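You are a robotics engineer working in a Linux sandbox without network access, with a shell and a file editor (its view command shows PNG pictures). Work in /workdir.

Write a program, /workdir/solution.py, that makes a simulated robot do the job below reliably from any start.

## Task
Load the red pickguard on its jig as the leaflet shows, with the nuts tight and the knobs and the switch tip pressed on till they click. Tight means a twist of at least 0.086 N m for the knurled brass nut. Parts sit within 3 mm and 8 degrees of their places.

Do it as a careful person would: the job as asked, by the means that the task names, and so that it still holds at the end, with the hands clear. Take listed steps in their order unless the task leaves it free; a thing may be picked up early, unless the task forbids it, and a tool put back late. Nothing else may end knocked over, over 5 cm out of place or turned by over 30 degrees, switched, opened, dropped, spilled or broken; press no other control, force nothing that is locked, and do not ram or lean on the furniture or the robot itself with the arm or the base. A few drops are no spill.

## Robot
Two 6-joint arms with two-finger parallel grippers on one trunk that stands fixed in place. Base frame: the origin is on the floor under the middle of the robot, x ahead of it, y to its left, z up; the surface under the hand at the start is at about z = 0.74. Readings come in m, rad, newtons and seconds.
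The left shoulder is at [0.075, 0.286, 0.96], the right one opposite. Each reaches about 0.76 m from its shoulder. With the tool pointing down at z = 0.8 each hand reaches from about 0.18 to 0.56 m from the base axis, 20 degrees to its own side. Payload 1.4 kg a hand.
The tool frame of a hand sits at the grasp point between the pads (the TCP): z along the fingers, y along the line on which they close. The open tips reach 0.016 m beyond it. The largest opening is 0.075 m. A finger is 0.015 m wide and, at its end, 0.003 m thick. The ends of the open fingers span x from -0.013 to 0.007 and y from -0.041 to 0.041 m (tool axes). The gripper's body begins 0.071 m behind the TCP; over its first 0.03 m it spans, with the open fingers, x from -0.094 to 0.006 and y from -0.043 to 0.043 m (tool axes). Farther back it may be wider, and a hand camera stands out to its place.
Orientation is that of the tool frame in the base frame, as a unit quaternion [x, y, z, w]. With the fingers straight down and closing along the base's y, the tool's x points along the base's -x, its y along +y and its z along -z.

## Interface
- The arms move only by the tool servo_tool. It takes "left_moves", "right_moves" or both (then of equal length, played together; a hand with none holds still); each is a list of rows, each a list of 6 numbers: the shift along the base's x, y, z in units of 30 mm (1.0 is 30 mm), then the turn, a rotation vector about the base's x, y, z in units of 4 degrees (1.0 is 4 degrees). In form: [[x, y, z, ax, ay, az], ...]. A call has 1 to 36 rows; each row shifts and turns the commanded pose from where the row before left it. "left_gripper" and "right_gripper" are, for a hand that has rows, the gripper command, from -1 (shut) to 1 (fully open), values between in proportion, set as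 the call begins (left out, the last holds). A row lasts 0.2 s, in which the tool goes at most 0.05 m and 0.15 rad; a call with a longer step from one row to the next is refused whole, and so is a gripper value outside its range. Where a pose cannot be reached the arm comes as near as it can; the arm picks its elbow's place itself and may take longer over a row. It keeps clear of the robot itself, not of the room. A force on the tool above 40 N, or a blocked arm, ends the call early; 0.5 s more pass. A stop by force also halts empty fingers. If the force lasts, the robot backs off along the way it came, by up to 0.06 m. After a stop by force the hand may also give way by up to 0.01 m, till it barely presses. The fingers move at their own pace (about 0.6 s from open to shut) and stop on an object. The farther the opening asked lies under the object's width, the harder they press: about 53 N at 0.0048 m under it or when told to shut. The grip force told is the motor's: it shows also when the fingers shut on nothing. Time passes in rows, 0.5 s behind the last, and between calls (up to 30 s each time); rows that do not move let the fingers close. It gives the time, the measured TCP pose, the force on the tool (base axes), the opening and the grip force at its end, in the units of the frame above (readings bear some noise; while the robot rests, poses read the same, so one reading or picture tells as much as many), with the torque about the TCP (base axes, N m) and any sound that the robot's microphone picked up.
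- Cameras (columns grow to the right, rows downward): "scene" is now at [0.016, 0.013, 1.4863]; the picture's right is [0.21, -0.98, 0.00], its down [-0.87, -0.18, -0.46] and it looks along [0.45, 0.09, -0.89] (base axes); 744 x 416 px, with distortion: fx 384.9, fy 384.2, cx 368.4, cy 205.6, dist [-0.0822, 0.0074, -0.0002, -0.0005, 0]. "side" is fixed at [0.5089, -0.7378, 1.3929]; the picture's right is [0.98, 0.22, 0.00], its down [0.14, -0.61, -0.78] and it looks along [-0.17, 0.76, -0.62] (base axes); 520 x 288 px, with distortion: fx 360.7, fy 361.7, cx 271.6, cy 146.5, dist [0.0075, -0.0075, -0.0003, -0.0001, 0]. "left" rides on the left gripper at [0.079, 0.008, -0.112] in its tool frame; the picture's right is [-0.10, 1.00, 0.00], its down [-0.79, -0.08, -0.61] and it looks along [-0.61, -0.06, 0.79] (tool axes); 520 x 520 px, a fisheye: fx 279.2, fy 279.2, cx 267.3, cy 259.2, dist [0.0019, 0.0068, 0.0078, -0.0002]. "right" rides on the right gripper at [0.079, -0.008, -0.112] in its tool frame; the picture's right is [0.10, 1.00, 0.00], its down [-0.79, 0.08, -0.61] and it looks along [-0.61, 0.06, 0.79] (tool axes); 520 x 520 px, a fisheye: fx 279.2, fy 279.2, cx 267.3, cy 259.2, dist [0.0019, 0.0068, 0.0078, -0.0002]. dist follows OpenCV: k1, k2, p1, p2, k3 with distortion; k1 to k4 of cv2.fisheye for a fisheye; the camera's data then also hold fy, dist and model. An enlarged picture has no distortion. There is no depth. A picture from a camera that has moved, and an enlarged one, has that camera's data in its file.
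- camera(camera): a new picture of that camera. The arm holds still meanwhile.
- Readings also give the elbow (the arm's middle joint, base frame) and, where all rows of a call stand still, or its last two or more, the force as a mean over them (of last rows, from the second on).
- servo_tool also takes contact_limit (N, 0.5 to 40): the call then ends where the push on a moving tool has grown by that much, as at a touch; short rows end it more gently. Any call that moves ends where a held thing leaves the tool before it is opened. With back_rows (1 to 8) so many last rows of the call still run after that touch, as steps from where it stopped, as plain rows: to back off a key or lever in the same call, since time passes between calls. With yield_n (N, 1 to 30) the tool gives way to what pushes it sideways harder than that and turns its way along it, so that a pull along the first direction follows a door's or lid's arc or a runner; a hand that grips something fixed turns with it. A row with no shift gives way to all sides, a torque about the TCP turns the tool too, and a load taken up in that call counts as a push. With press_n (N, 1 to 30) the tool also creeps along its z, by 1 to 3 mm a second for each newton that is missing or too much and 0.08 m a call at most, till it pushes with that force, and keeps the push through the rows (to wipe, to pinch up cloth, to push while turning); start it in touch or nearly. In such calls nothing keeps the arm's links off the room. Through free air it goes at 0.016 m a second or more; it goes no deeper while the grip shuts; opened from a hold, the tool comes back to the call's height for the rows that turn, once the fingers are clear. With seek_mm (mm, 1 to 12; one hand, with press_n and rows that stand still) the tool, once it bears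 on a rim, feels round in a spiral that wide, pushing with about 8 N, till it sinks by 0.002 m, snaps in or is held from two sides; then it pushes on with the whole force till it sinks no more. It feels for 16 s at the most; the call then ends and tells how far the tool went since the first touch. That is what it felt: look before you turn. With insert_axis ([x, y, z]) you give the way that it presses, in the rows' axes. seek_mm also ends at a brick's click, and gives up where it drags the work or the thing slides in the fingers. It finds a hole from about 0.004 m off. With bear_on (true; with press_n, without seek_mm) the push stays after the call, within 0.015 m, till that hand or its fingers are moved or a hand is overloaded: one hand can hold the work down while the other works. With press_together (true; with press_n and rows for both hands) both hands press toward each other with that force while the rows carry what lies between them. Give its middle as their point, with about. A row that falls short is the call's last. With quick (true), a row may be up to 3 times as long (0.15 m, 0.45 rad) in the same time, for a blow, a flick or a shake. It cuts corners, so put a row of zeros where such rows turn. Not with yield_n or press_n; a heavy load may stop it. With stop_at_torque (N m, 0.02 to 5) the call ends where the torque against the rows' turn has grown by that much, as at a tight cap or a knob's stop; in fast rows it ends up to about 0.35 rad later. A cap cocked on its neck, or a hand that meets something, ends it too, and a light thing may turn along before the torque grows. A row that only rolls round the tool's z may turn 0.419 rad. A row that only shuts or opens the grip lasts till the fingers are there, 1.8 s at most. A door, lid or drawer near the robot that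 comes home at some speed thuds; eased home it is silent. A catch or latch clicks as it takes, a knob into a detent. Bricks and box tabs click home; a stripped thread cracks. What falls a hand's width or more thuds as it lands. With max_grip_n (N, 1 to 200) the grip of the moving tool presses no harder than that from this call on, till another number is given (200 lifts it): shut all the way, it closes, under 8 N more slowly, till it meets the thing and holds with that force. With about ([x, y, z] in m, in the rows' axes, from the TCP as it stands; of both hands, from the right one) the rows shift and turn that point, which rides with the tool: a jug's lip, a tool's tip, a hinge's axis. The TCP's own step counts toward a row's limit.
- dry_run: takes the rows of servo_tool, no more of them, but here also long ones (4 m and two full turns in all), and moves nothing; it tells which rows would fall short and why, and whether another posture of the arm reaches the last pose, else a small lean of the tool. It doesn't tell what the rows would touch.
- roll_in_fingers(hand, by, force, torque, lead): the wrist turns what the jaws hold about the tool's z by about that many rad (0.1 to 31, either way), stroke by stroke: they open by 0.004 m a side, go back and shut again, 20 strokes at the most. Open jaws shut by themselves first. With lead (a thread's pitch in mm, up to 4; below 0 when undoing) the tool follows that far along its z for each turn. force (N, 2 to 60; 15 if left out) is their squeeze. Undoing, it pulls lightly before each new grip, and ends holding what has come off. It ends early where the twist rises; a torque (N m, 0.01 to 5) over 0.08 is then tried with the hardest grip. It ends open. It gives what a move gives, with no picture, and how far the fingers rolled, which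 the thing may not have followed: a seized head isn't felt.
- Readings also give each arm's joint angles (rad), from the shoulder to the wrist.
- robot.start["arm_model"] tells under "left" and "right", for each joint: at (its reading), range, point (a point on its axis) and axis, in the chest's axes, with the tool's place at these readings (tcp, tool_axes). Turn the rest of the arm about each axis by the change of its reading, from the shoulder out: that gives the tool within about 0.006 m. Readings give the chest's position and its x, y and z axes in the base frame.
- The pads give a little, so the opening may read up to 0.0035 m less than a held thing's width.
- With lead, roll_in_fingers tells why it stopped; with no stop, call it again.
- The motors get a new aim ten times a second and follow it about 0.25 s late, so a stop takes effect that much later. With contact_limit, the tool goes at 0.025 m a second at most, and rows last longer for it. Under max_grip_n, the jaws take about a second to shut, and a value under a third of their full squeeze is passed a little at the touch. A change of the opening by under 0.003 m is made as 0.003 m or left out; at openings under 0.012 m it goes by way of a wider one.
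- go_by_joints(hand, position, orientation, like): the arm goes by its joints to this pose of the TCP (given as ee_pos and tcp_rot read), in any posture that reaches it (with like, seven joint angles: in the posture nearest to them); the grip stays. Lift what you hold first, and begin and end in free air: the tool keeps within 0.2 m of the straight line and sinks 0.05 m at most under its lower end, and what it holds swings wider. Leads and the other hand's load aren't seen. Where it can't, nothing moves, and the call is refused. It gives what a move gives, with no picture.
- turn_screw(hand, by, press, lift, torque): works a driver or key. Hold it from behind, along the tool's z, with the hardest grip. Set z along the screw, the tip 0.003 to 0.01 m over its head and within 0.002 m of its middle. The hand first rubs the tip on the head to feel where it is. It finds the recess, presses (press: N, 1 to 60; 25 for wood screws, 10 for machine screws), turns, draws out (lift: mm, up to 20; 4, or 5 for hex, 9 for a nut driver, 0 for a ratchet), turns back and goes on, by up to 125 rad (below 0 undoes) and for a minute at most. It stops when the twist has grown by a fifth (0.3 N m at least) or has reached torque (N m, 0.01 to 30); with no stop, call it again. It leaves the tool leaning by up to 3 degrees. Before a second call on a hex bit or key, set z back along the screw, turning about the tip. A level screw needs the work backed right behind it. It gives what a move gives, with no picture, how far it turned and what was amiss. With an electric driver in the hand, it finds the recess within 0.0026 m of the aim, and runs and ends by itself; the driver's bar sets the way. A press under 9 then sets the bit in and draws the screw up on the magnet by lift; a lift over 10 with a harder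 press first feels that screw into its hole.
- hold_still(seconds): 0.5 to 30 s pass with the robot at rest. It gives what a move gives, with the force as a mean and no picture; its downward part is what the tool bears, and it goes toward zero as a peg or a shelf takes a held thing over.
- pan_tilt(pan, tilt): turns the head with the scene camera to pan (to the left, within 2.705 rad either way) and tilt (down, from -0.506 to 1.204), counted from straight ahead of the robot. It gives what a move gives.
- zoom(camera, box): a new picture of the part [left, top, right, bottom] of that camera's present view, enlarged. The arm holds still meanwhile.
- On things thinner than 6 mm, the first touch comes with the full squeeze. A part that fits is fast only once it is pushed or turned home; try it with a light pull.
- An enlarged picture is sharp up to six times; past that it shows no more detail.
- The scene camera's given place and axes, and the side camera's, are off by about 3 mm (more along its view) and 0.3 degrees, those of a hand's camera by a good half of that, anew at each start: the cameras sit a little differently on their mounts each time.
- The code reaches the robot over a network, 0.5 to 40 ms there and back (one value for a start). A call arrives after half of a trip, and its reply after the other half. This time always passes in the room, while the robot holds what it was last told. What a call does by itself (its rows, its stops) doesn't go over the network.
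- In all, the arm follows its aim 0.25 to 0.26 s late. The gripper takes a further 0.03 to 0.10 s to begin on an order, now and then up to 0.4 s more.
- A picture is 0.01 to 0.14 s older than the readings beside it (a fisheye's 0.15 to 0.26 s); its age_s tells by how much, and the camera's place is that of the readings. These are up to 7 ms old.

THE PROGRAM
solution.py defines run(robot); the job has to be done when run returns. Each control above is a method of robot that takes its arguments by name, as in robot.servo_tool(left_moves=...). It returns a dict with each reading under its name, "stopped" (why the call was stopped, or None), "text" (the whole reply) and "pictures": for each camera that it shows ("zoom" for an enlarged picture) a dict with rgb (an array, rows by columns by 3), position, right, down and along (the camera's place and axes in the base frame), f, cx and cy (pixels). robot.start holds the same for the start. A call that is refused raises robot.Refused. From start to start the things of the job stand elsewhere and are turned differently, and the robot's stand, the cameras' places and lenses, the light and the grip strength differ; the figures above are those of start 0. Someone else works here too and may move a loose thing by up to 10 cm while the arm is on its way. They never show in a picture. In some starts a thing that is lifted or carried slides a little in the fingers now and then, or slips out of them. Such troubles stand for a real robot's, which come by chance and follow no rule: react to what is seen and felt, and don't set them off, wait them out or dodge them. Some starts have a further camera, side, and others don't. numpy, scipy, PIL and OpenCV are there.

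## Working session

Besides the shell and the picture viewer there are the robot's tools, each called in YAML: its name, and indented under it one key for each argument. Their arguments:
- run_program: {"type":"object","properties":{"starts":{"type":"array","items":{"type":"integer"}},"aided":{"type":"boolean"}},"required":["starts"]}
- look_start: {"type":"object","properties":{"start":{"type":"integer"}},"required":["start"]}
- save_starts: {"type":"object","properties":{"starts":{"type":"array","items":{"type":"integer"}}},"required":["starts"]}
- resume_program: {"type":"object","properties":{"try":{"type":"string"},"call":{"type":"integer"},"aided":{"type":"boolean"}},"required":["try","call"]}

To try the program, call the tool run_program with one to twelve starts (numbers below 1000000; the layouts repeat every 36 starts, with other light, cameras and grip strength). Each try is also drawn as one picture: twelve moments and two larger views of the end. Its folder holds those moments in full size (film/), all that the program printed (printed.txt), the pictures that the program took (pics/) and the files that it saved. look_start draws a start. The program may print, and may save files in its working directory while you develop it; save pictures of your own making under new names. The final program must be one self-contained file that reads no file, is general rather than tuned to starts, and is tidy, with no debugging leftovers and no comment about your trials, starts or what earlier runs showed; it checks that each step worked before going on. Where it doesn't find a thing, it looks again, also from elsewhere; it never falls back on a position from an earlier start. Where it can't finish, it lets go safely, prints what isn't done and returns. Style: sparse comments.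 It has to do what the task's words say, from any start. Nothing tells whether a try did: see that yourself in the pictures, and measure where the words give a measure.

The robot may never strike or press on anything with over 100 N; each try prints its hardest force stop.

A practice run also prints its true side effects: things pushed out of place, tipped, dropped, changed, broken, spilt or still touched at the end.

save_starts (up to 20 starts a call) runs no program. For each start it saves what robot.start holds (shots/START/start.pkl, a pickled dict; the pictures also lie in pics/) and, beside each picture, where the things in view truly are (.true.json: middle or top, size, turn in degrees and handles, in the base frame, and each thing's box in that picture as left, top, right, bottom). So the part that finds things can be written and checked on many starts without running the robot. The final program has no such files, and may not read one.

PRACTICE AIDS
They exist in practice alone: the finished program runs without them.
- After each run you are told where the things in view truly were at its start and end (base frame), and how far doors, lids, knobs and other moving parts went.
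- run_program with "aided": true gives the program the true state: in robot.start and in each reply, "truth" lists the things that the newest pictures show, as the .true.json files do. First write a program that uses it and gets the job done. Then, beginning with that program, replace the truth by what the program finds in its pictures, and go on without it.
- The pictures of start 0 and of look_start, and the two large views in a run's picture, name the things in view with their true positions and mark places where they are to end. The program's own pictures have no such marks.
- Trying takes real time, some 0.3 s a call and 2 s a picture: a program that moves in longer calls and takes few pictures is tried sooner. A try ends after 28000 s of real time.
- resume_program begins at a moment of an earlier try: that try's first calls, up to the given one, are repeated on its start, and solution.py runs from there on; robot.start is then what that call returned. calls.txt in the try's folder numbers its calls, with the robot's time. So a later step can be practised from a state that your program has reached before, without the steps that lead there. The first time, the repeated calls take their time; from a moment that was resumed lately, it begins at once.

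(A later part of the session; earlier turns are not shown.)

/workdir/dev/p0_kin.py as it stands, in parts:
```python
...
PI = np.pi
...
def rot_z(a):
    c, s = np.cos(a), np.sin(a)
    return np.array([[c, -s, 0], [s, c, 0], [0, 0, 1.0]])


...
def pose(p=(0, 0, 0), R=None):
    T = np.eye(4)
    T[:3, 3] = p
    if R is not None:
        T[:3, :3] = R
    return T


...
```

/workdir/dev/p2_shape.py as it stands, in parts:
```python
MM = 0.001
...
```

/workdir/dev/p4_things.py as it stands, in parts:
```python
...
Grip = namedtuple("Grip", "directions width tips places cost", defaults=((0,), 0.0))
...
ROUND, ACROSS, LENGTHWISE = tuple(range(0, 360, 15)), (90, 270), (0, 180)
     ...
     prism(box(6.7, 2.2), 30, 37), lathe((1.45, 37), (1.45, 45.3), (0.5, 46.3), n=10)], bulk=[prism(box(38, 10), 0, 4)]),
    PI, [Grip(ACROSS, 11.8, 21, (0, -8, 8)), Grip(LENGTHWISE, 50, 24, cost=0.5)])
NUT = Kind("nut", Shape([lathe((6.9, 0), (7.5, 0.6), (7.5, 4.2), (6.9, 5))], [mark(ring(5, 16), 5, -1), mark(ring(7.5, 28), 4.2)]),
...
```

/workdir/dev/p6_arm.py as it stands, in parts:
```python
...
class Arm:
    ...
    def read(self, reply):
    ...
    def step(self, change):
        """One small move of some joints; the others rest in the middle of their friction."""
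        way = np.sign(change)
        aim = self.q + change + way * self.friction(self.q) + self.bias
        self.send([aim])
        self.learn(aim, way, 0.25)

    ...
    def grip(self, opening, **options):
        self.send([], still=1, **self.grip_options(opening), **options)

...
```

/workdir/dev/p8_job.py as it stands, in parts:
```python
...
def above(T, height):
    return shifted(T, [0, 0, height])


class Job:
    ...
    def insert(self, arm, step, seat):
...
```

```bash
cd /workdir/dev && cat p6_arm.py p7_plan.py
```

```text
FULL_OPENING = 0.075
STIFFNESS = np.array([80.0, 80.0, 80.0, 10.0, 10.0, 10.0])
SLACK = np.array([2.3, 0.7, 0.3, 0.3, 1.0, 0.5]) * 1e-3
# Calibration: joint offsets, the root's displacement, the camera's displacement, sag for each N m.
MODEL_MEAN = np.r_[np.zeros(18), 0, 0.7, 0.7, 5, 20, 0] * 1e-3
MODEL_SIGMA = np.r_[30, 30, 30, 60, 60, 60, 10, 10, 10, 12, 12, 12, 2, 2, 2, 3.5, 3.5, 3.5, 0.1, 0.5, 0.7, 4, 15, 0.1] * 1e-3


class Failed(Exception):
    pass


def eased(q0, q1, side, step=0.035, turn=0.11):
    """Joint values along a straight way in joint space, slow at both ends."""
    probes = [fk(side, q0 + (q1 - q0) * s) for s in np.linspace(0, 1, 7)]
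    gaps = np.array([difference(a, b) for a, b in zip(probes, probes[1:])])
    n = 6 * max(np.linalg.norm(gaps[:, :3], axis=1).max() / step, np.linalg.norm(gaps[:, 3:], axis=1).max() / turn)
    speeds = np.ones(int(np.ceil(n)) + 2)
    speeds[[0, -1]], speeds[-2] = 0.3, 0.7
    return [q0 + (q1 - q0) * s for s in np.cumsum(speeds) / speeds.sum()]


class Arm:
    """One arm: its readings, where they put the hand in the workplace, and moves that allow for friction."""

    def __init__(self, robot, side):
        self.robot, self.side = robot, side
        self.model, self.drift = MODEL_MEAN.copy(), np.eye(4)
        self.play, self.bias, self.drag = np.zeros(6), np.zeros(6), np.zeros(6)
        self.q = None
        self.read(robot.start)
        self.aim, self.lost = fk(side, self.q), True
        self.opening = FULL_OPENING

    def read(self, reply):
        j = np.array(reply[self.side + "_joint angles"])[[0, 1, 3, 4, 5, 6]] - [0, 0, 0, 0, PI / 2, 0]
        q = j * ([-1, 1, 1, 1, 1, 1] if self.side == "left" else [1, 1, 1, 1, -1, -1])
        T, J = fk(self.side, q), jacobian(self.side, q)
        turn = Rotation.from_quat(reply[self.side + "_tcp_rot"]).as_matrix() @ T[:3, :3].T
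        miss = np.r_[reply[self.side + "_ee_pos"] - T[:3, 3], rotvec(turn)]
        spread = np.diag([0.01, 0.01, 0.01, 1.5, 1.5, 1.5])
        self.note(q + J.T @ np.linalg.solve(J @ J.T + spread, miss))
        self.width, self.reply = reply[self.side + "_width"], reply
        return reply

    def note(self, q):
        if self.q is not None:
            self.play = np.clip(self.play + q - self.q, -SLACK, SLACK)
        self.q = q

    def true_pose(self, q, play, model):
        bent = q - play + model[:6] + model[18:] * gravity_torque(self.side, q)
        return self.root(model) @ fk(self.side, bent)

    def root(self, model):
        return self.drift @ pose(ARM_ROOT[self.side]) @ nudge(model[6:12]) @ pose(-ARM_ROOT[self.side])

    def tool(self, q=None):
        return self.true_pose(self.q if q is None else q, self.play, self.model)

    def rough_joints(self, T):
        return ik(self.side, inv(self.root(self.model)) @ T) - self.model[:6] - self.model[18:] * [0, 9, 5, 0.5, 0, 0]

    def joints(self, T):
        q = ik(self.side, inv(self.root(self.model)) @ T) - self.model[:6]
        if not np.isfinite(q).all():
            raise Failed("a pose is out of reach")
        q = q - self.model[18:] * gravity_torque(self.side, q)
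        return q + np.clip(self.play + q - self.q, -SLACK, SLACK)

    def friction(self, q):
        load = np.abs(gravity_torque(self.side, q))
        return np.array([3.0, 1.3 * load[1], 8.0, 3.5 + 5 * load[3], 5.0, 5.0]) * 1e-3 + self.drag

    def resync(self):
        """Makes the commanded pose known again, and takes off any push."""
        self.aim, self.lost = fk(self.side, self.q + self.bias), False
        self.read(self.robot.go_by_joints(hand=self.side, position=self.aim[:3, 3].tolist(),
                                          orientation=Rotation.from_matrix(self.aim[:3, :3]).as_quat().tolist()))

    def rows(self, aims):
        rows = []
        for q in aims:
            T = fk(self.side, np.clip(q, JOINT_LOW + 0.002, JOINT_HIGH - 0.002))
            row = np.r_[(T[:3, 3] - self.aim[:3, 3]) / 0.03, rotvec(T[:3, :3] @ self.aim[:3, :3].T) / np.radians(4)]
            parts = int(max(norm(row[:3]) / 1.6, norm(row[3:]) / 2.1)) + 1
            rows += [(row.round(9) / parts).tolist()] * parts
            self.aim = T
        return rows

    def send(self, aims, still=0, **options):
        """Plays joint aims; tells whether all of them ran."""
        if self.lost:
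            self.resync()
        rows = self.rows(aims) + [[0.0] * 6] * still
        for i in range(0, len(rows), 36):
            reply = self.read(self.robot.servo_tool(**{self.side + "_moves": rows[i:i + 36]}, **options))
            if reply["stopped"] or any("out of reach" in key for key in reply):
                self.lost = True
                return False
        return True

    def follow(self, path, push=None, still=1, **options):
        """Goes through these joint values, each joint led by its friction; push adds a force row by row."""
        aims, before, start = [], self.q, self.q
        for i, q in enumerate(path):
            way = np.clip((q - before) / 0.0006, -1, 1) * (np.abs(path[-1] - start) + 4 * np.abs(q - before) > 0.002)
            aims.append(q + way * self.friction(q) + self.bias + (0 if push is None else push[i]))
            before = q
        for q in path[:-1]:
            self.note(q)
        done = self.send(aims, still, **options)
        if done and push is None:
            self.learn(aims[-1], way, 0.15)
        return done

    def learn(self, aim, way, rate):
        miss = np.clip(aim - self.q - way * self.friction(self.q) - self.bias, -0.008, 0.008) * (np.abs(way) == 1)
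        self.bias = np.clip(self.bias + rate * miss, -0.02, 0.02)
        self.drag = np.clip(self.drag + rate * miss * way, -0.002, 0.008)

    def step(self, change):
        """One small move of some joints; the others rest in the middle of their friction."""
        way = np.sign(change)
        aim = self.q + change + way * self.friction(self.q) + self.bias
        self.send([aim])
        self.learn(aim, way, 0.25)

    def line(self, T, step=0.012):
        A = self.tool()
        shift, turn = T[:3, 3] - A[:3, 3], rotvec(T[:3, :3] @ A[:3, :3].T)
        speeds = np.ones(int(max(norm(shift) / step, norm(turn) / 0.08)) + 2)
        speeds[-1] = 0.4
        return [self.joints(pose(A[:3, 3] + s * shift, rot(s * turn) @ A[:3, :3])) for s in np.cumsum(speeds) / speeds.sum()]

    def move(self, T, step=0.012, **options):
        if not self.follow(self.line(T, step), **options):
            raise Failed("the %s arm was stopped" % self.side)

    def settle(self, T, within=0.001, tries=4):
        for _ in range(tries):
            miss = difference(self.tool(), T)
            if norm(miss[:3]) < within and norm(miss[3:]) < 8 * within:
                return
            change = self.joints(T) - self.q
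            reach = np.linalg.norm(jacobian(self.side, self.q)[:3], axis=0) + 0.05
            self.step(change * (np.abs(change) * reach > 0.45 * within))

    def yielding(self, force, point, torque=(0, 0, 0)):
        """How far the joints' aims must lie beyond the joints for a point of the tool to push with this force."""
        return jacobian(self.side, self.q, point).T @ np.r_[force, torque] / STIFFNESS

    def grip_options(self, opening):
        self.opening = float(np.clip(opening, 0, FULL_OPENING))
        return {self.side + "_gripper": 2 * self.opening / FULL_OPENING - 1}

    def grip(self, opening, **options):
        self.send([], still=1, **self.grip_options(opening), **options)

    def picture(self, point, radius):
        """An enlarged picture of a ball round a point, with the camera's true pose."""
        lens = self.lens()
        local = apply(inv(lens.T), point)
        half = float(np.clip(lens.f[0] * np.arctan2(radius, norm(local)), 42, 200))
        u, v = np.clip(lens.pixels(local), half, lens.w - half)
        reply = self.robot.zoom(camera=self.side, box=[u - half, v - half, u + half, v + half])
        if self.side + "_ee_pos" in reply:
            self.read(reply)
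        view = View(reply["pictures"]["zoom"])
        view.arm, view.mount, view.width = self, inv(fk(self.side, self.q)) @ view.T, self.width
        view.q, view.play = self.q, self.play
        self.place_view(view)
        return view

    def mount_error(self, model):
        return pose(CAMERA_PLACE) @ nudge(model[12:18]) @ pose(-CAMERA_PLACE)

    def place_view(self, view):
        view.tool = self.true_pose(view.q, view.play, self.model)
        view.T = view.tool @ self.mount_error(self.model) @ view.mount

    def lens(self, tool=None):
        view = View(self.robot.start["pictures"][self.side])
        first = pose(self.robot.start[self.side + "_ee_pos"],
                     Rotation.from_quat(self.robot.start[self.side + "_tcp_rot"]).as_matrix())
        view.T = (self.tool() if tool is None else tool) @ self.mount_error(self.model) @ inv(first) @ view.T
        return view

    def calibrate(self, sightings):
        """Fits the model to pictures: each gives a known pose as seen from the camera, and how sure that is."""
        def misses(model):
            out = [(model - MODEL_MEAN) / MODEL_SIGMA]
            for view, seen, anchor, weight in sightings:
                camera = self.true_pose(view.q, view.play, model) @ self.mount_error(model) @ view.mount
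                out.append(weight @ difference(camera @ seen, anchor))
            return np.concatenate(out)

        self.model = least_squares(misses, self.model, x_scale=MODEL_SIGMA, loss="soft_l1", f_scale=2.0, max_nfev=8).x
        return float(np.sqrt(np.mean(misses(self.model) ** 2)))


CAMERA_PLACE = np.array([0.079, 0.0, -0.112])


CELL = 0.001
MAP_LOW, MAP_SIZE = np.array([0.0, -0.75]), (1000, 1600)
SLAB_LOW, SLAB_HIGH = np.array([-0.3, -0.435, 0.798]), np.array([0.163, 0.435, 0.863])
HAND_FAR = np.linalg.norm(HAND[:, [0, 2]] - [2, 16], axis=1) * MM
LEANS = np.radians([-30, -22, -12, 0, 12, 22, 32, 42, 50])
HOVER = 0.028


def map_cells(xy):
    return np.round((np.asarray(xy)[..., :2] - MAP_LOW) / CELL).astype(np.int32)


class Relief:
    """The heights of all that stands on the table, and copies of them that are widened by some mm."""

    def __init__(self, ground, things):
        self.heights = ground.copy()
        for thing in things:
            for solid in thing.shape.solids:
                corners = apply(thing.pose, solid.corners)
                cells = map_cells(corners)
                low = np.clip(cells.min(0), 0, MAP_SIZE)
                patch = self.heights[low[0]:cells[:, 0].max() + 1, low[1]:cells[:, 1].max() + 1]
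                if patch.size:
                    mask = cv2.fillConvexPoly(np.zeros(patch.shape, np.uint8), cv2.convexHull((cells - low)[:, ::-1].astype(np.int32)), 1)
                    patch[mask > 0] = np.maximum(patch[mask > 0], corners[:, 2].max())
        self.widened = {}

    def height(self, pts, spread):
        if spread not in self.widened:
            self.widened[spread] = cv2.dilate(self.heights, cv2.getStructuringElement(cv2.MORPH_ELLIPSE, (2 * spread + 1,) * 2))
        cells = np.clip(map_cells(pts), 0, np.array(MAP_SIZE) - 1)
        return self.widened[spread][cells[..., 0], cells[..., 1]]

    def room(self, tools, opening, spread=2):
        """How far each of these hands could sink before it comes too near to anything."""
        pts = hand_in(tools, opening)
        near = HAND_FAR < 0.045
        gaps = [pts[:, part, 2] - self.height(pts[:, part], s) - 0.05 * np.maximum(HAND_FAR[part] - 0.012, 0)
                for part, s in ((near, spread), (~near, spread + 6))]
        return np.minimum(gaps[0].min(1), gaps[1].min(1))


def hand_in(tools, opening):
    pts = np.einsum("nij,pj->npi", tools[:, :3, :3], HAND[:, :3] * MM) + tools[:, None, :3, 3]
    return pts + (np.reshape(opening, (-1, 1)) * HAND[:, 3])[..., None] * tools[:, None, :3, 1]


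def slab_gap(arm, tools, opening):
    """Distance from the robot's own platform, by the worse of the true pose and the read one."""
    def gaps_of(poses, openings):
        pts = hand_in(poses, openings)
        outside = np.maximum(SLAB_LOW - pts, pts - SLAB_HIGH)
        return (np.linalg.norm(np.maximum(outside, 0), axis=-1) + np.minimum(outside.max(-1), 0)).min(1)

    opening, gaps = np.broadcast_to(opening, len(tools)), np.full(len(tools), 0.1)
    near = np.flatnonzero(tools[:, 0, 3] < 0.38)
    gaps[near] = gaps_of(tools[near], opening[near])
    near = np.flatnonzero((gaps > 0) & (gaps < 0.035))
    if len(near):
        read = np.array([fk(arm.side, q) for q in np.nan_to_num(arm.rough_joints(tools[near]))])
        gaps[near] = np.minimum(gaps[near], gaps_of(read, opening[near]))
    return gaps


HOME = np.array([0, 0.2, 1.55, 1.2, 0, 0])
PARKED = {"left": np.array([1.9, 0.2, 1.55, 1.39, 0, 0]), "right": np.array([-1.9, 0.2, 1.55, 1.39, 0, 0])}


def finger_pose(point, direction, lean):
    """The tool's pose with its lowest corner at point's height and the fingertips' middle over point."""
    R = rot_y(-lean) @ DOWN
    side = np.c_[FINGER_SIDE[:, 0], np.zeros(len(FINGER_SIDE)), FINGER_SIDE[:, 1]] @ R.T
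    rim = np.vstack([np.linspace(side[i - 1], side[i], 60) for i in range(3)])
    tip = rim[rim[:, 2] < rim[:, 2].min() + 3.5]
    turn = rot_z(direction - PI / 2)
    return pose(point - turn @ [(tip[:, 0].min() + tip[:, 0].max()) / 2, 0, tip[:, 2].min()] * MM, turn @ R)


Grasps = namedtuple("Grasps", "poses widths leans costs")


def upright_grasps(kind):
    """Tool poses in the axes of an upright part."""
    rows = []
    for grip in kind.grips:
        for direction in np.radians(grip.directions):
            for place in grip.places:
                for lean in LEANS:
                    T = finger_pose(np.array([place, 0, grip.tips]) * MM, direction, lean)
                    rows.append((T, grip.width * MM, lean, grip.cost + 0.01 * abs(place) + 0.6 * (lean - 0.1) ** 2))
    return Grasps(*map(np.array, zip(*rows)))


def gape(width):
    return np.minimum(width + 0.014, FULL_OPENING)


def ease(arm, tools, widths, relief, rise=HOVER):
    """The cost of bringing the hand down to each of these poses; infinite where it can't be done."""
    shape = tools.shape[:-2]
    tools, opening = tools.reshape(-1, 4, 4), np.broadcast_to(gape(widths), shape).ravel()
    above = pose((0, 0, rise)) @ tools
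    margin = np.minimum(joint_margin(arm.rough_joints(tools)), joint_margin(arm.rough_joints(above)))
    cost = np.full(len(tools), np.inf)
    for chunk in np.array_split(np.flatnonzero(margin > 0.035), 1 + len(tools) // 4000):
        chunk = chunk[relief.room(tools[chunk], opening[chunk]) > -0.0005]
        gap = np.minimum(slab_gap(arm, tools[chunk], opening[chunk]), slab_gap(arm, above[chunk], opening[chunk]))
        tight = relief.room(tools[chunk], opening[chunk], 6) < -0.0005
        cost[chunk] = (np.where(gap > 0.005, 0, np.inf) + 40 * np.maximum(0.02 - gap, 0) + 0.6 * tight
                       + 5 * np.maximum(0.2 - margin[chunk], 0))
    return cost.reshape(shape)


Leg = namedtuple("Leg", "arm grasp width goal final")


def plan_legs(arms, grasps, start, goals, spots, relief, last=None, depth=3):
    """The cheapest first carry on the way from start to one of the goals, by way of spots on the table.

    last(arm) gives an extra cost for each goal and grasp of the final carry."""
    def costs(poses):
        return np.array([ease(arm, poses[:, None] @ grasps.poses, grasps.widths, relief) for arm in arms])

    at_start, at_goal = costs(start[None])[:, 0], costs(goals)
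    if last:
        at_goal = at_goal + np.array([last(arm) for arm in arms])
    finish = at_goal.min(1) + grasps.costs
    direct = at_start + finish
    a, g = np.unravel_index(direct.argmin(), direct.shape)
    best = (direct[a, g], Leg(arms[a], grasps.poses[g], grasps.widths[g], goals[at_goal[a, :, g].argmin()], True))
    if best[0] > 1.0 and len(spots):
        at_spot = costs(spots) + 0.5 * grasps.costs
        remaining = (at_spot + finish[:, None]).min((0, 2))
        for _ in range(depth - 2):
            onward = (at_spot + remaining[:, None]).min(1)
            remaining = np.minimum(remaining, 1.2 + (at_spot + onward[:, None]).min((0, 2)))
        total = 1.2 + at_start[:, None] + at_spot + remaining[:, None]
        a, s, g = np.unravel_index(total.argmin(), total.shape)
        if total[a, s, g] < best[0]:
            best = (total[a, s, g], Leg(arms[a], grasps.poses[g], grasps.widths[g], spots[s], False))
    return best[1] if np.isfinite(best[0]) else None


def route(arm, goal, relief, opening, load=None):
    """Joint values from where the arm is to goal, over whatever stands between; load is points in the tool's axes."""
    def lifted(q, rise):
        T = arm.tool(q)
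        inward = unit(np.r_[ARM_ROOT[arm.side][:2] - T[:2, 3], 0])
        for pull in (0.0, 0.3, -0.5, 0.8):
            raised_q = arm.rough_joints(shifted(T, rise * (inward * pull + [0, 0, 1]))) - arm.rough_joints(T) + q
            if joint_margin(raised_q) > 0.02 and slab_gap(arm, arm.tool(raised_q)[None], opening)[0] > 0.005:
                return raised_q
        return q

    def spare(a, b):
        tools = np.array([arm.tool(a + (b - a) * s) for s in np.linspace(0, 1, int(np.abs(b - a).max() / 0.025) + 2)])
        room = relief.room(tools, opening, 8).min()
        if load is not None:
            pts = np.einsum("nij,pj->npi", tools[:, :3, :3], load) + tools[:, None, :3, 3]
            room = min(room, (pts[..., 2] - relief.height(pts, 8)).min())
        return min(room, 2 * slab_gap(arm, tools, opening).min())

    ways = [[lifted(arm.q, rise), lifted(goal, rise)] for rise in (0, 0.012, 0.025, 0.045, 0.07, 0.1, 0.14)]
    for a, b in ways[2::2]:
        middle = np.r_[(a[0] + b[0]) / 2, HOME[1:4] + [0.15, 0, -0.2], (a[4:] + b[4:]) / 2]
        ways += [[a, middle, b], [a, np.r_[a[0], middle[1:4], a[4:]], np.r_[b[0], middle[1:4], b[4:]], b]]
    best = (-np.inf, None)
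    for way in ways:
        room = min(spare(a, b) for a, b in zip(way, way[1:]))
        if room > best[0] + 0.001:
            best = (room, way)
        if room > 0.012:
            break
    if best[0] < 0:
        raise Failed("there is no clear way for the %s arm" % arm.side)
    stops = [arm.q] + best[1] + [goal]
    return [q for a, b in zip(stops, stops[1:]) if np.abs(b - a).max() > 1e-4 for q in eased(a, b, arm.side)] or [goal]
```

```bash
cd /workdir/dev && cat p8_job.py d_log.py d_x1.py
```

```text
# Each step: kind, where on the jig, height of its base when home and when it first touches, in mm.
Step = namedtuple("Step", "kind spot seat entry")
STEPS = ([Step(COIL, spot, -8.0, 0.0) for spot in COIL_SPOTS] + [Step(COVER, spot, -5.5, 10.5) for spot in COIL_SPOTS]
         + [Step(POT, spot, -7.3, 0.0) for spot in POT_SPOTS] + [Step(SWITCH, SWITCH_SPOT, -25.0, 0.0)])


def above(T, height):
    return shifted(T, [0, 0, height])


class Job:
    def __init__(self, robot):
        self.robot = robot
        self.arms = [Arm(robot, side) for side in SIDES]
        self.active, self.load, self.hold = None, None, None
        self.loose, self.mounted, self.ground = [], [], None

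    def things(self):
        return self.mounted + self.loose

    def relief(self, without=None):
        return Relief(self.ground, [thing for thing in self.things() if thing is not without and thing is not self.load])

    def park(self):
        arm, self.active = self.active, None
        if arm:
            arm.drift = np.eye(4)
            arm.follow(route(arm, PARKED[arm.side], self.relief(), arm.opening), still=0)

    def travel(self, arm, T, opening=None):
        if self.active is not arm:
            self.park()
            self.active = arm
        load = apply(self.hold, self.load.shape.corners) if self.load else None
        widest = arm.width if self.load else max(arm.opening, opening or 0)
        path = route(arm, arm.joints(T), self.relief(), widest, load)
        if not arm.follow(path, **({} if opening is None else arm.grip_options(opening))):
            raise Failed("the %s arm was stopped on its way" % arm.side)

    def fit_mounted(self, view, point, shift, turn, reach=0.0, reaches=(8, 5, 3, 2.5)):
        """Fits the jig with what is on it to a picture; the pose that it gives is that of point."""
        frame = pose(point)

        def edges(view, T):
            seen = [carried(visible_edges(view, thing, thing.pose, self.things()), inv(frame) @ thing.pose) for thing in self.mounted]
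            return np.vstack(seen)

        samples, start = edges(view, frame), frame
        if reach:
            tries = [above(turned(frame, a, point), h) for a in np.arange(-2, 3) * turn / 2 for h in (-0.7 * reach, 0, 0.7 * reach)]
            start = best_shift(view, tries, lambda *_: samples, 2.2 * reach, 4)[1]
        return fit_pose([view], lambda *_: samples, frame if start is None else start, frame, [shift] * 3 + [turn] * 3, reaches)

    def calibrate(self, arm):
        """Looks at the jig from many sides to learn where this arm's hand truly is."""
        rng, centre, relief = np.random.default_rng(1), self.jig.pose[:3, 3], self.relief()
        points = centre + rng.uniform([-0.1, -0.07, 0], [0.06, 0.07, 0], (3000, 3))
        turns = Rotation.from_euler("ZYZ", rng.uniform([-PI, 0, -PI], [PI, 0.9, PI], (3000, 3))).as_matrix() @ DOWN
        tools = np.array([pose(p - R @ (CAMERA_PLACE + d * np.array([-0.48, 0, 0.88])), R)
                          for p, R, d in zip(points, turns, rng.uniform(0.2, 0.3, 3000))])
        q = arm.rough_joints(tools)
        keep = np.flatnonzero((joint_margin(q) > 0.12) & (tools[:, 2, 2] * 0.88 - tools[:, 2, 0] * 0.48 < -0.55))
        keep = keep[(relief.room(tools[keep], 0.075, 25) > 0.04) & (slab_gap(arm, tools[keep], 0.075) > 0.03)]
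        chosen = [keep[np.abs(q[keep, 4:]).sum(1).argmin()]]
        while len(chosen) < 9:
            gaps = np.linalg.norm((q[keep, None] - q[chosen]) * [3, 1.5, 1, 1, 1, 0.7], axis=-1).min(1)
            chosen.append(keep[gaps.argmax()])
        sightings, here = [], q[chosen[0]]
        while chosen:
            i = chosen.pop(int(np.abs(q[chosen] - here).max(1).argmin()))
            here = q[i]
            try:
                self.travel(arm, tools[i], FULL_OPENING)
            except Failed:
                continue
            view = arm.picture(points[i], 0.12)
            sure = len(sightings) >= 3
            fit = self.fit_mounted(view, points[i], 0.03, 0.03 if sure else 0.11, 0.006 if sure else 0.018, (18, 12, 8, 5, 3, 2.5))
            if fit.support > 0.45 and fit.count > 80:
                spread = np.linalg.inv(fit.info + np.eye(6)) + np.diag([0.0003] * 3 + [0.0015] * 3) ** 2
                sightings.append((view, inv(view.T) @ fit.pose, pose(points[i]), np.linalg.inv(np.linalg.cholesky(spread))))
                misfit = arm.calibrate(sightings)
        if len(sightings) < 5 or misfit > 2.5:
            raise Failed("the %s hand's camera can't make out the jig" % arm.side)

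    def see_loose(self, arm, thing):
        """Looks at a thing from above and corrects its pose; tells whether it is there."""
        view = arm.picture(thing.centre(), thing.shape.radius + 0.016)

        def edges(view, T):
            return visible_edges(view, thing, T, self.things())

        turns = (-0.06, 0, 0.06) if thing.kind.period else (0,)
        start = best_shift(view, [turned(thing.pose, a, thing.centre()) for a in turns], edges, 0.009)[1]
        if start is None:
            return False
        fit = fit_pose([view], edges, start, start, world_prior(start, [0.005, 0.005, 0.001], [0.006, 0.006, 0.1]), (10, 7, 5, 3, 2.5))
        if fit.support > 0.4:
            thing.pose = fit.pose
        return fit.support > 0.4

    def see_held(self, view, first=False):
        """Corrects where the part lies in the fingers."""
        thing = self.load
        before = view.tool @ self.hold

        def edges(view, T):
            return visible_edges(view, thing, T, self.things())

        fit = fit_pose([view], edges, before, before, world_prior(before, [0.0007] * 3, [0.02] * 3),
                       (14, 10, 7, 5, 3, 2.5) if first else (6, 4, 2.5, 2.5))
        thing.pose, self.hold = fit.pose, inv(view.tool) @ fit.pose
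        return fit

    def sight(self, arm, point, radius, first=False):
        """One picture that ties the hand to the jig, and the held part to the hand."""
        view = arm.picture(point, radius)
        if self.load:
            self.load.pose = view.tool @ self.hold
        fit = self.fit_mounted(view, point, 0.0015, 0.004, reaches=(14, 9, 6, 4, 2.5) if first else (8, 5, 3, 2.5))
        if fit.support < 0.3:
            raise Failed("the jig can't be made out")
        arm.drift = pose(point) @ inv(fit.pose) @ arm.drift
        arm.place_view(view)
        if self.load:
            self.see_held(view)
        return view

    def free_spots(self, thing, relief):
        x, y = np.meshgrid(np.arange(-0.19, 0.2, 0.01), np.arange(-0.35, 0.33, 0.01))
        pts = np.c_[x.ravel(), y.ravel()] + self.jig.pose[:2, 3]
        taken = (relief.heights > TABLE + 0.002).astype(np.uint8)
        cells = map_cells(pts)
        room = cv2.distanceTransform(1 - taken, cv2.DIST_L2, 5)[cells[:, 0], cells[:, 1]] * CELL
        room = np.minimum(room, 0.06) * (pts[:, 0] > SLAB_HIGH[0] + 0.05) - np.linalg.norm(thing.shape.corners[:, :2], axis=1).max()
        spots = []
        while room.max() > 0.005 and len(spots) < 16:
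            spots.append(pts[room.argmax()])
            room[np.linalg.norm(pts - spots[-1], axis=1) < 0.07] = 0
        turns = np.arange(0, thing.kind.period or 0.1, PI / 12 if thing.kind.period == PI else PI / 6)
        return np.array([flat_pose(x, y, TABLE, a) for x, y in spots for a in turns])

    def pick(self, leg, thing):
        arm = leg.arm
        self.travel(arm, above(thing.pose @ leg.grasp, HOVER), gape(leg.width))
        expected = thing.pose
        if not self.see_loose(arm, thing):
            raise Failed("the %s is not where it was" % thing.kind.name)
        T = thing.pose @ leg.grasp
        top = apply(thing.pose, thing.shape.corners)[:, 2].max()
        tips = hand_in(T[None], 0)[0, :, 2].min()
        if leg.width > 0.06:
            arm.move(above(T, top - tips + 0.004))
            arm.settle(above(T, top - tips + 0.004))
            self.see_loose(arm, thing)
            T = thing.pose @ leg.grasp
            arm.settle(above(T, top - tips + 0.004), 0.0007, 6)
        arm.move(above(T, 0.004), 0.008)
        arm.move(T)
        arm.settle(T)
        arm.grip(0)
        if not leg.width - 0.004 < arm.width < leg.width + 0.002:
            raise Failed("the fingers did not close on the %s" % thing.kind.name)
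        hold = inv(arm.tool()) @ thing.pose
        self.load, self.hold = thing, shifted(hold, [0, inv(leg.grasp)[1, 3] - hold[1, 3], 0])
        arm.move(above(arm.tool(), HOVER))
        self.see_held(arm.picture(apply(arm.tool() @ self.hold, thing.shape.centre), thing.shape.radius + 0.008), True)

    def let_go(self, arm, height=HOVER):
        self.load.pose = arm.tool() @ self.hold
        arm.follow([arm.q], still=0)
        arm.grip(min(arm.width + 0.014, FULL_OPENING))
        self.load = None
        arm.move(above(arm.tool(), height), 0.008)

    def set_down(self, arm, goal):
        thing = self.load
        self.travel(arm, above(goal, HOVER) @ inv(self.hold))
        arm.move(above(goal, 0.003) @ inv(self.hold), 0.008)
        path = arm.line(above(goal, -0.002) @ inv(self.hold), 0.003)
        arm.follow(path)
        self.let_go(arm)
        thing.pose = flat_pose(*thing.pose[:2, 3], TABLE, yaw_of(thing.pose))

    def take_aim(self, arm, goal):
        """Turns the wrist till a descent by the shoulder alone would bring the part to goal."""
        reach = self.load.shape.radius if self.load.kind.period else 0.0
        for _ in range(9):
            P, J = arm.tool() @ self.hold, jacobian(arm.side, arm.q, self.hold[:3, 3])
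            slope = J[:2, 1] / J[2, 1]
            miss = np.r_[goal[:2, 3] - P[:2, 3] - slope * (goal[2, 3] - P[2, 3]), wrap(yaw_of(goal) - yaw_of(P)) * (reach > 0)]
            error = max(norm(miss[:2]), abs(miss[2]) * reach)
            if error < 0.00025:
                break
            change = np.linalg.solve(np.vstack([J[:2] - np.outer(slope, J[2]), J[5]])[:, 3:], miss)
            arm.step(np.r_[0, 0, 0, change * (np.abs(change) * [0.25, 0.18, reach] > 0.00016)])
        return error

    def descend(self, arm, goal, depth, force):
        """Down by the shoulder till the part has entered at goal, then straight on by depth with a push."""
        P, J = arm.tool() @ self.hold, jacobian(arm.side, arm.q, self.hold[:3, 3])
        entered = arm.q + np.eye(6)[1] * (goal[2, 3] - 0.0015 - P[2, 3]) / J[2, 1]
        T = arm.tool(entered)
        sinking = np.linspace(0, depth - 0.0015, int(depth / 0.003) + 2)[1:]
        path = [(arm.q + entered) / 2, entered, entered] + [arm.joints(above(T, -d)) for d in sinking]
        push = np.outer(np.r_[0, 0, 0.4, np.ones(len(sinking))], arm.yielding([0, 0, -force], self.hold[:3, 3]))
        arm.follow(path, push)
        return goal[2, 3] - (arm.tool() @ self.hold)[2, 3]

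    def insert(self, arm, step, seat):
        thing, goal = self.load, above(seat, (step.entry - step.seat) * MM)
        self.travel(arm, above(goal, 0.018) @ inv(self.hold))
        arm.move(above(goal, 0.007) @ inv(self.hold))
        self.sight(arm, goal[:3, 3], thing.shape.radius + 0.035, True)
        for attempt in range(4):
            T = above(goal, 0.003) @ inv(self.hold)
            arm.move(T)
            arm.settle(T)
            self.take_aim(arm, goal)
            self.sight(arm, goal[:3, 3], thing.shape.radius + 0.035)
            self.take_aim(arm, goal)
            depth = self.descend(arm, goal, (step.entry - step.seat) * MM, 2.0)
            self.sight(arm, goal[:3, 3], thing.shape.radius + 0.035)
            if depth > 0.6 * (step.entry - step.seat) * MM:
                break
        self.let_go(arm)
        self.sight(arm, seat[:3, 3], thing.shape.radius + 0.035)
        view = arm.picture(seat[:3, 3] + [0, 0, 0.01], thing.shape.radius + 0.02)
        fit = fit_pose([view], lambda view, T: visible_edges(view, thing, T, self.things()), seat, seat, [0.002] * 3 + [0.03] * 3)
        thing.pose = fit.pose
        self.loose.remove(thing)
        self.mounted.append(thing)

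    def do(self, step):
        seat = self.jig.pose @ flat_pose(step.spot[0] * MM, step.spot[1] * MM, step.seat * MM, np.radians(step.spot[2]))
        goals = np.array([seat @ pose(R=rot_z(a)) for a in np.arange(0, 2 * PI - 0.01, step.kind.period or PI / 12)])
        thing = min((thing for thing in self.loose if thing.kind is step.kind), key=lambda thing: thing.pose[0, 3])
        grasps = upright_grasps(step.kind)
        for _ in range(4):
            relief = Relief(self.ground, [other for other in self.things() if other is not thing and norm(other.pose[:2, 3] - seat[:2, 3]) > 0.005])
            leg = plan_legs(self.arms, grasps, thing.pose, goals, self.free_spots(thing, relief), relief)
            if leg is None:
                raise Failed("the %s is out of reach" % step.kind.name)
            leg.arm.drift = np.eye(4)
            self.pick(leg, thing)
            if leg.final:
                return self.insert(leg.arm, step, leg.goal)
            self.set_down(leg.arm, leg.goal)

    def scene_view(self, box=None):
        reply = self.robot.camera(camera="scene") if box is None else self.robot.zoom(camera="scene", box=[float(b) for b in box])
        return View(reply["pictures"]["scene" if box is None else "zoom"])

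    def find_jig(self):
        self.robot.pan_tilt(pan=0.12, tilt=1.05)
        wide = self.scene_view()
        self.jig = Thing(JIG, flat_pose(0.45, 0.1, JIG_TOP, 0))
        flat = level_view([wide], JIG_TOP, (0.1, -0.5), (0.85, 0.7), 0.0015)
        start = best_shift(flat, [turned(self.jig.pose, a, self.jig.centre()) for a in np.arange(-5, 6) * 0.03],
                           lambda *_: JIG.shape.edges, 0.35, 2)[1]
        views = []
        for dx in (-0.08, 0.08):
            u, v = wide.project(apply(start, [dx, 0, 0]))
            views.append(self.scene_view([u - 84, v - 47, u + 84, v + 47]))
        fit = fit_pose(views, lambda *_: JIG.shape.edges, start, start, [0.01, 0.01, 0.01, 0.008, 0.008, 0.03], (16, 12, 8, 5, 3, 2.5))
        if fit.support < 0.4:
            raise Failed("the jig is not in view")
        self.jig.pose = flat_pose(*fit.pose[:2, 3], JIG_TOP, yaw_of(fit.pose))
        self.scene_error = self.jig.pose @ inv(fit.pose)
        self.mounted = [self.jig]

    def prepare(self):
        for arm in self.arms:
            arm.follow(eased(arm.q, PARKED[arm.side], arm.side), still=0)
        self.find_jig()
        self.survey()
        for arm in self.arms:
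            self.calibrate(arm)


# ---- development harness ----
import pickle, time, traceback, functools, os
np.set_printoptions(precision=1, suppress=True, linewidth=220)
class Tap:
    def __init__(s, robot):
        s._r = robot; s.start = robot.start; s.Refused = robot.Refused; s.log = []; s.t = 0; s.truth = robot.start.get('truth'); s.n0 = 0
    def __getattr__(s, name):
        def call(**kw):
            r = getattr(s._r, name)(**kw); s.t = r.get('time', s.t); s.truth = r.get('truth') or s.truth
            d = {k: v for k, v in r.items() if k not in ('pictures', 'truth')}
            d['pictures'] = {c: {k: v for k, v in p.items() if k != 'rgb'} for c, p in r.get('pictures', {}).items()}
            s.log.append((name, kw, d))
            odd = [l for l in r.get('text', '').split('\n') if not l.startswith(('left_', 'right_', 'time', 'chest', 'head', 'left joints', 'right joints'))]
            if odd and name not in ('zoom', 'camera', 'dry_run'): say('!', name, ' | '.join(odd)[:330])
            return r
        return call
TAP = None; LINES = []; MARKS = []; SAVED = {}
def say(*a):
    LINES.append('%d %.0f ' % (TAP.n0 + len(TAP.log), TAP.t) + ' '.join(str(x) for x in a))
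def mm(v): return (np.asarray(v) * 1000).round(1).tolist()
def dd(A, B): d = np.r_[B[:3, 3] - A[:3, 3], rotvec(B[:3, :3] @ A[:3, :3].T)]; return '%s %s' % (mm(d[:3]), np.degrees(d[3:]).round(1).tolist())
_fit_pose = fit_pose
def fit_pose(views, edges, start, prior, *a, **k):
    f = _fit_pose(views, edges, start, prior, *a, **k)
    import sys; who = sys._getframe(1).f_code.co_name
    if who not in QUIET:
        say('   fit', who, 'sup %.2f n %d' % (f.support, f.count), dd(prior, f.pose))
        for v in views:
            if getattr(v, 'call', None): MARKS.append((v.call, who, v.project(apply(f.pose, edges(v, f.pose)[:, :3])).astype(np.float32)))
    return f
QUIET = set()
_init = View.__init__
def _vinit(s, data):
    _init(s, data); s.call = len(TAP.log) if TAP and list(data.get('along')) != [0, 0, -1] else None
View.__init__ = _vinit
def spy(cls, name, text):
    f = getattr(cls, name)
    @functools.wraps(f)
    def g(s, *a, **k):
        n = len(TAP.log); r = f(s, *a, **k); say('  ', name, '(%d)' % (len(TAP.log) - n), text(s, r, *a, **k)); return r
    setattr(cls, name, g)
def snapshot(job):
    st = dict(job.__dict__); st.pop('robot'); st.pop('ground', None)
    class P(pickle.Pickler):
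        def persistent_id(s, o):
            if isinstance(o, Tap): return ('tap',)
            if isinstance(o, Kind): return ('kind', o.name)
            if isinstance(o, Shape): return ('shape', [k.name for k in KINDS if k.shape is o][0])
            if isinstance(o, Arm) and not s.inner: return ('arm', o.side, {k: v for k, v in o.__dict__.items() if k not in ('robot', 'reply')})
            if isinstance(o, Thing): return ('thing', id(o), o.kind.name, {k: v for k, v in o.__dict__.items() if k not in ('kind', 'shape')})
    import io; b = io.BytesIO(); p = P(b); p.inner = False; st['ground'] = cv2.imencode('.png', np.clip((job.ground - 0.7) * 1e4, 0, 60000).astype(np.uint16))[1]; p.dump(st); SAVED[TAP.n0 + len(TAP.log)] = b.getvalue()
def restore(job, blob):
    import io; seen = {}
    class U(pickle.Unpickler):
        def persistent_load(s, p):
            K = {k.name: k for k in KINDS}
            if p[0] == 'tap': return TAP
            if p[0] == 'kind': return K[p[1]]
            if p[0] == 'shape': return K[p[1]].shape
            if p[0] == 'arm':
                if p[1] not in seen: a = seen[p[1]] = Arm(TAP, p[1]); a.__dict__.update(p[2])
                return seen[p[1]]
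            if p[1] not in seen: t = seen[p[1]] = Thing(K[p[2]], None); t.__dict__.update(p[3])
            return seen[p[1]]
    job.__dict__.update(U(io.BytesIO(blob)).load()); job.ground = (cv2.imdecode(job.ground, -1) * 1e-4 + 0.7).astype(np.float32)
KINDS = (JIG, GUARD, COIL, COVER, POT, SWITCH, NUT, KNOB, TIP)
def harness(robot, main):
    global TAP
    TAP = Tap(robot); t0 = time.time(); c0 = time.process_time()
    try: main(TAP)
    except BaseException: say('CRASH', traceback.format_exc()[-1500:]); print(LINES[-1][-600:])
    finally:
        say('real %.0f cpu %.0f' % (time.time() - t0, time.process_time() - c0)); print(LINES[-1])
        if not getattr(robot, 'fake', False):
            open('trace.txt', 'w').write('\n'.join(LINES) + '\n')
            pickle.dump(dict(start=robot.start, log=TAP.log, marks=MARKS, saved=SAVED), open('log.pkl', 'wb'))
spy(Arm,'calibrate',lambda s,r,*a:'%.2f %s'%(r,(s.model*1000).round(0).astype(int).tolist() if len(a[0])>7 else ''))
spy(Arm,'settle',lambda s,r,T,*a:dd(T,s.tool()))
spy(Arm,'move',lambda s,r,T,*a:dd(T,s.tool()))
spy(Arm,'grip',lambda s,r,*a,**k:mm(s.width))
spy(Job,'take_aim',lambda s,r,arm,goal:'err %s drag %s bias %s'%(mm(r),mm(arm.drag),mm(arm.bias)))
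spy(Job,'descend',lambda s,r,arm,goal,*a:'depth %s at %s'%(mm(r),dd(goal,arm.tool()@s.hold)))
spy(Job,'sight',lambda s,r,arm,p,*a:'part-point %s'%mm(s.load.pose[:3,3]-p) if s.load else '')
_pick=Job.pick
def pick(s,leg,thing):
    say('PICK',thing.kind.name,leg.arm.side,mm(thing.pose[:3,3]),'w',mm(leg.width),'lean %.0f'%np.degrees(np.arcsin(-leg.grasp[2,0])),'final' if leg.final else 'via %s'%mm(leg.goal[:2,3])); _pick(s,leg,thing)
Job.pick=pick
def survey(self):
    J=self.jig.pose[:3,3]; g=np.full(MAP_SIZE,TABLE,np.float32)
    X,Y=np.meshgrid(np.arange(MAP_SIZE[0])*CELL+MAP_LOW[0]-J[0],np.arange(MAP_SIZE[1])*CELL+MAP_LOW[1]-J[1],indexing='ij')
    g[Y<-0.43]=TABLE+0.05; g[(Y<-0.42)&(X>0.11)]=TABLE+0.11; g[(Y>0.39)&(X>0.05)]=TABLE+0.08; g[(Y>0.39)&(X<=0.05)]=TABLE+0.012
    g[(X>-0.185)&(X<-0.153)&(Y>-0.31)&(Y<-0.158)]=TABLE+0.014
    L=(abs(Y)<0.24)&(X>0.15); g[L]=(TABLE+np.minimum((X-0.15)*2,0.3))[L]; g[X>0.365]=1.4; g[X<-0.225]=TABLE+0.003
    self.ground=g; K={'coil':COIL,'cover':COVER,'potentiometer':POT,'switch':SWITCH,'nut':NUT,'knob':KNOB,'pickguard':GUARD}; seen=set()
    for t in self.robot.start['truth']+self.robot.truth:
        k=K.get(t['name'].split()[-1]); key=tuple(t['centre'])
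        if k is None or key in seen: continue
        seen.add(key); T=flat_pose(*t['centre'][:2],t['foot_top_z'][0],np.radians(t['yaw']+(90 if k is GUARD else 0)))
        if k is POT: T=T@pose((-0.003,0,0))
        self.loose.append(Thing(k,self.scene_error@T)); self.loose[-1].pose=flat_pose(*self.loose[-1].pose[:2,3],T[2,3],yaw_of(T))
    say('jig',mm(J),dd(self.jig.pose,inv(self.scene_error)@self.jig.pose),len(self.loose))
Job.survey=survey
def main(robot):
    job=Job(robot); job.prepare()
    for step in STEPS:
        snapshot(job); say('STEP',step.kind.name,step.spot)
        try: job.do(step)
        except Failed as e: say('FAILED',e); print(e); break
    snapshot(job)
def run(robot): harness(robot,main)
```

View /workdir/start0/pics/000_scene.png

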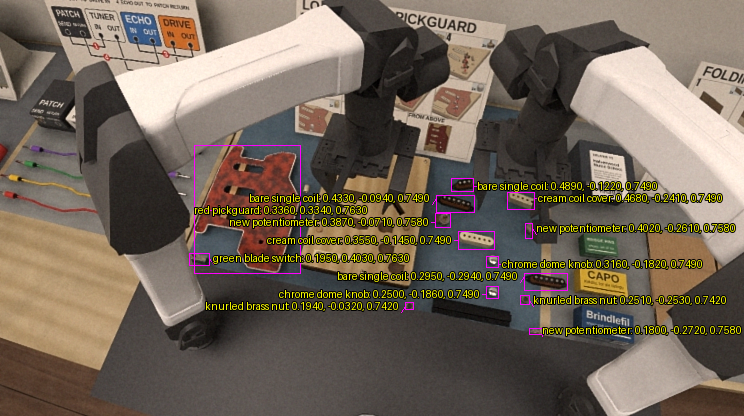

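```bash
cd /workdir/dev && cat fake.py t7.py t2.py mk.sh && ls ../runs ../pics ../runs/006_start6/pics | head -100
```

```text
# kinematic stand-in that only checks that the code runs (pictures come from a logged run or are blank)
import pickle,sys,glob,cv2,numpy as np,importlib.util
def load_solution(path='/workdir/solution.py'):
    spec=importlib.util.spec_from_file_location('sol',path); m=importlib.util.module_from_spec(spec); sys.modules['sol']=m; spec.loader.exec_module(m); return m
class Diverged(BaseException): pass
class Replay:
    fake=True
    class Refused(Exception): pass
    def __init__(s,run):
        s.d=pickle.load(open(f'/workdir/runs/{run}/log.pkl','rb')); s.start=s.d['start']; s.i=0
        s.files=[f for f in sorted(glob.glob(f'/workdir/runs/{run}/pics/*.png'),key=lambda f:int(f.split('/')[-1].split('_')[0])) if not f.split('/')[-1].startswith('000_')]
        s.pic={}; k=0
        n=sum(len(r['pictures']) for _,_,r in s.d['log']); k=len(s.files)-n
        for i,(name,kw,r) in enumerate(s.d['log']):
            for c in r['pictures']: s.pic[i+1]=s.files[k]; k+=1
    def __getattr__(s,name):
        def call(**kw):
            if s.i>=len(s.d['log']) or s.d['log'][s.i][0]!=name: raise Diverged(f'call {s.i+1}: {name}')
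            r=dict(s.d['log'][s.i][2]); s.i+=1
            r['pictures']={c:dict(p,rgb=cv2.imread(s.pic[s.i])[:,:,::-1]) for c,p in r['pictures'].items()}
            return r
        return call
def sheet(run,calls,cols=4,size=460,out='/workdir/pics/a.png',marks=True):
    from mont import mont
    R=Replay(run); ims=[]
    for c in calls:
        im=cv2.imread(R.pic[c]); k=size/im.shape[1]; im=cv2.resize(im,None,fx=k,fy=k,interpolation=cv2.INTER_AREA if k<1 else cv2.INTER_CUBIC)
        for j,(n,who,uv) in enumerate([m for m in R.d['marks'] if m[0]==c and marks]):
            for u in (uv+0.5)*k-0.5:
                if abs(u).max()<3000: cv2.circle(im,(int(u[0]*16),int(u[1]*16)),11,[(0,255,0),(255,0,255),(0,0,255),(255,255,0)][j%4],-1,cv2.LINE_AA,4)
        cv2.putText(im,str(c),(4,22),0,0.7,(0,255,255),2); ims.append(im)
    mont(ims,min(cols,len(ims)),out)
if __name__=='__main__':
    if sys.argv[1]=='replay':
        m=load_solution(); m.run(Replay(sys.argv[2])); open('/workdir/pics/trace.txt','w').write('\n'.join(m.LINES)+'\n')
    else: sheet(sys.argv[1],[int(x) for x in sys.argv[4:]],int(sys.argv[2]),int(sys.argv[3]))
from fake import *
import json,time
m=load_solution()
from t2 import truth
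class R:
    fake=True; Refused=Exception
    start=pickle.load(open('../shots/6/start.pkl','rb'))
for st in (6,9,17):
    R.start=pickle.load(open(f'../shots/{st}/start.pkl','rb')); R.start['truth']=truth(st); m.TAP=m.Tap(R)
    job=m.Job(m.TAP); g=[t for t in truth(st) if 'guard' in t['name']][0]
    job.jig=m.Thing(m.JIG,m.flat_pose(g['centre'][0],g['centre'][1]-0.24,m.JIG_TOP,0)); job.mounted=[job.jig]; job.scene_error=np.eye(4); job.survey()
    for step in m.STEPS:
        seat=job.jig.pose@m.flat_pose(step.spot[0]*.001,step.spot[1]*.001,step.seat*.001,np.radians(step.spot[2]))
        goals=np.array([seat@m.pose(R=m.rot_z(a)) for a in np.arange(0,6.27,step.kind.period)])
        thing=min((t for t in job.loose if t.kind is step.kind),key=lambda t:t.pose[0,3]); G=m.upright_grasps(step.kind); out=[]; t0=time.time()
        for i in range(4):
            relief=m.Relief(job.ground,[o for o in job.things() if o is not thing and m.norm(o.pose[:2,3]-seat[:2,3])>0.005])
            leg=m.plan_legs(job.arms,G,thing.pose,goals,job.free_spots(thing,relief),relief)
            if leg is None: out.append('NONE'); break
            a=leg.arm; a.q=m.PARKED[a.side]; q=a.joints(m.above(thing.pose@leg.grasp,m.HOVER)); p=m.route(a,q,job.relief(),0.03)
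            out.append(f'{a.side[0]} w{leg.width*1000:.0f} L{np.degrees(np.arcsin(-leg.grasp[2,0])):.0f} n{len(p)}'); thing.pose=leg.goal
            if leg.final: break
        job.loose.remove(thing); thing.pose=seat; job.mounted.append(thing); print(st,step.kind.name,out,'%.1fs'%(time.time()-t0))
import json,glob,numpy as np
from p0_kin import *
def truth(st):
    out={}
    for f in glob.glob(f'/workdir/shots/{st}/pics/*.true.json'):
        for t in json.load(open(f))['things']: out[(t['name'],tuple(t['centre']))]=t
    return list(out.values())
if __name__=='__main__':
  for st in range(18):
    T=truth(st); g=[t for t in T if 'pickguard' in t['name']][0]; J=np.array(g['centre'][:2])+[0,-0.24]
    d=lambda p,k:norm(np.array(p[:2])-ARM_ROOT[k][:2])
    far=sorted([(round(min(d(t['centre'],k) for k in SIDES),3),t['name'].split()[-1],t['centre'][:2],int(t['yaw'])) for t in T])[::-1][:2]
    near=min(T,key=lambda t:t['centre'][0])
    print(st,len(T),'J',J.round(2),'coil1 L/R %.2f %.2f'%tuple(d(J+[.082,.034],k) for k in SIDES),'pot1 %.2f %.2f'%tuple(d(J+[-.038,-.039],k) for k in SIDES),far,near['name'].split()[-1],near['centre'][:2])
#!/bin/bash
cd /workdir/dev; cat p0_kin.py p1_cam.py p2_shape.py p3_fit.py p4_things.py p5_find.py p6_arm.py p7_plan.py p8_job.py "$@" > ../solution.py; python -c "import ast;ast.parse(open('/workdir/solution.py').read())"
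../pics:
a.png
b.png
m0.png
m1.png
m2.png

../runs:
002_start1
003_start0
004_start0
005_start0
005_start12
005_start6
006_start6
007_start0
007_start1
007_start15
007_start17
007_start2
007_start5
007_start6
007_start9
008_start1
008_start13
008_start6
009_start15
010_start6
011_start6
012_start0

../runs/006_start6/pics:
000_left.json
000_left.png
000_right.json
000_right.png
000_scene.json
000_scene.png
000_side.json
000_side.png
004_scene.json
004_scene.png
006_right.json
006_right.png
007_zoom.json
007_zoom.png
010_right.json
010_right.png
011_zoom.json
011_zoom.png
013_right.json
013_right.png
014_zoom.json
014_zoom.png
018_right.json
018_right.png
019_zoom.json
019_zoom.png
021_right.json
021_right.png
022_zoom.json
022_zoom.png
025_right.json
025_right.png
026_zoom.json
026_zoom.png
029_right.json
029_right.png
030_zoom.json
030_zoom.png
033_right.json
033_right.png
034_zoom.json
034_zoom.png
036_right.json
036_right.png
037_zoom.json
037_zoom.png
041_right.json
041_right.png
042_zoom.json
042_zoom.png
044_right.json
044_right.png
045_zoom.json
045_zoom.png
048_right.json
048_right.png
049_zoom.json
049_zoom.png
052_right.json
052_right.png
053_zoom.json
053_zoom.png
056_right.json
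056_right.png
057_zoom.json
057_zoom.png
059_right.json
059_right.png
```

```bash
cd /workdir/dev && python - <<'E'
s=open('p8_job.py').read()
s=s.replace("""        goals = np.array([seat @ pose(R=rot_z(a)) for a in np.arange(0, 2 * PI - 0.01, step.kind.period or PI / 12)])
""","""        spare = max(0.0, 1 - step.seat - min(grip.tips for grip in step.kind.grips)) * MM
        goals = np.array([seat @ pose((0, 0, spare), rot_z(a)) for a in np.arange(0, 2 * PI - 0.01, step.kind.period or PI / 12)])
""")
s=s.replace("return self.insert(leg.arm, step, leg.goal)","return self.insert(leg.arm, step, above(leg.goal, -spare))")
open('p8_job.py','w').write(s)
s=open('p4_things.py').read()
s=s.replace("Grip(ACROSS, 11.8, 21, (0, -8, 8))","Grip(ACROSS, 11.8, 23, (0, -8, 8))")
open('p4_things.py','w').write(s)
E
./mk.sh d_log.py d_x1.py && python t7.py 2>&1 | grep switch
```

```text
6 switch ['NONE'] 2.0s
9 switch ['NONE'] 1.0s
17 switch ['NONE'] 0.5s
```

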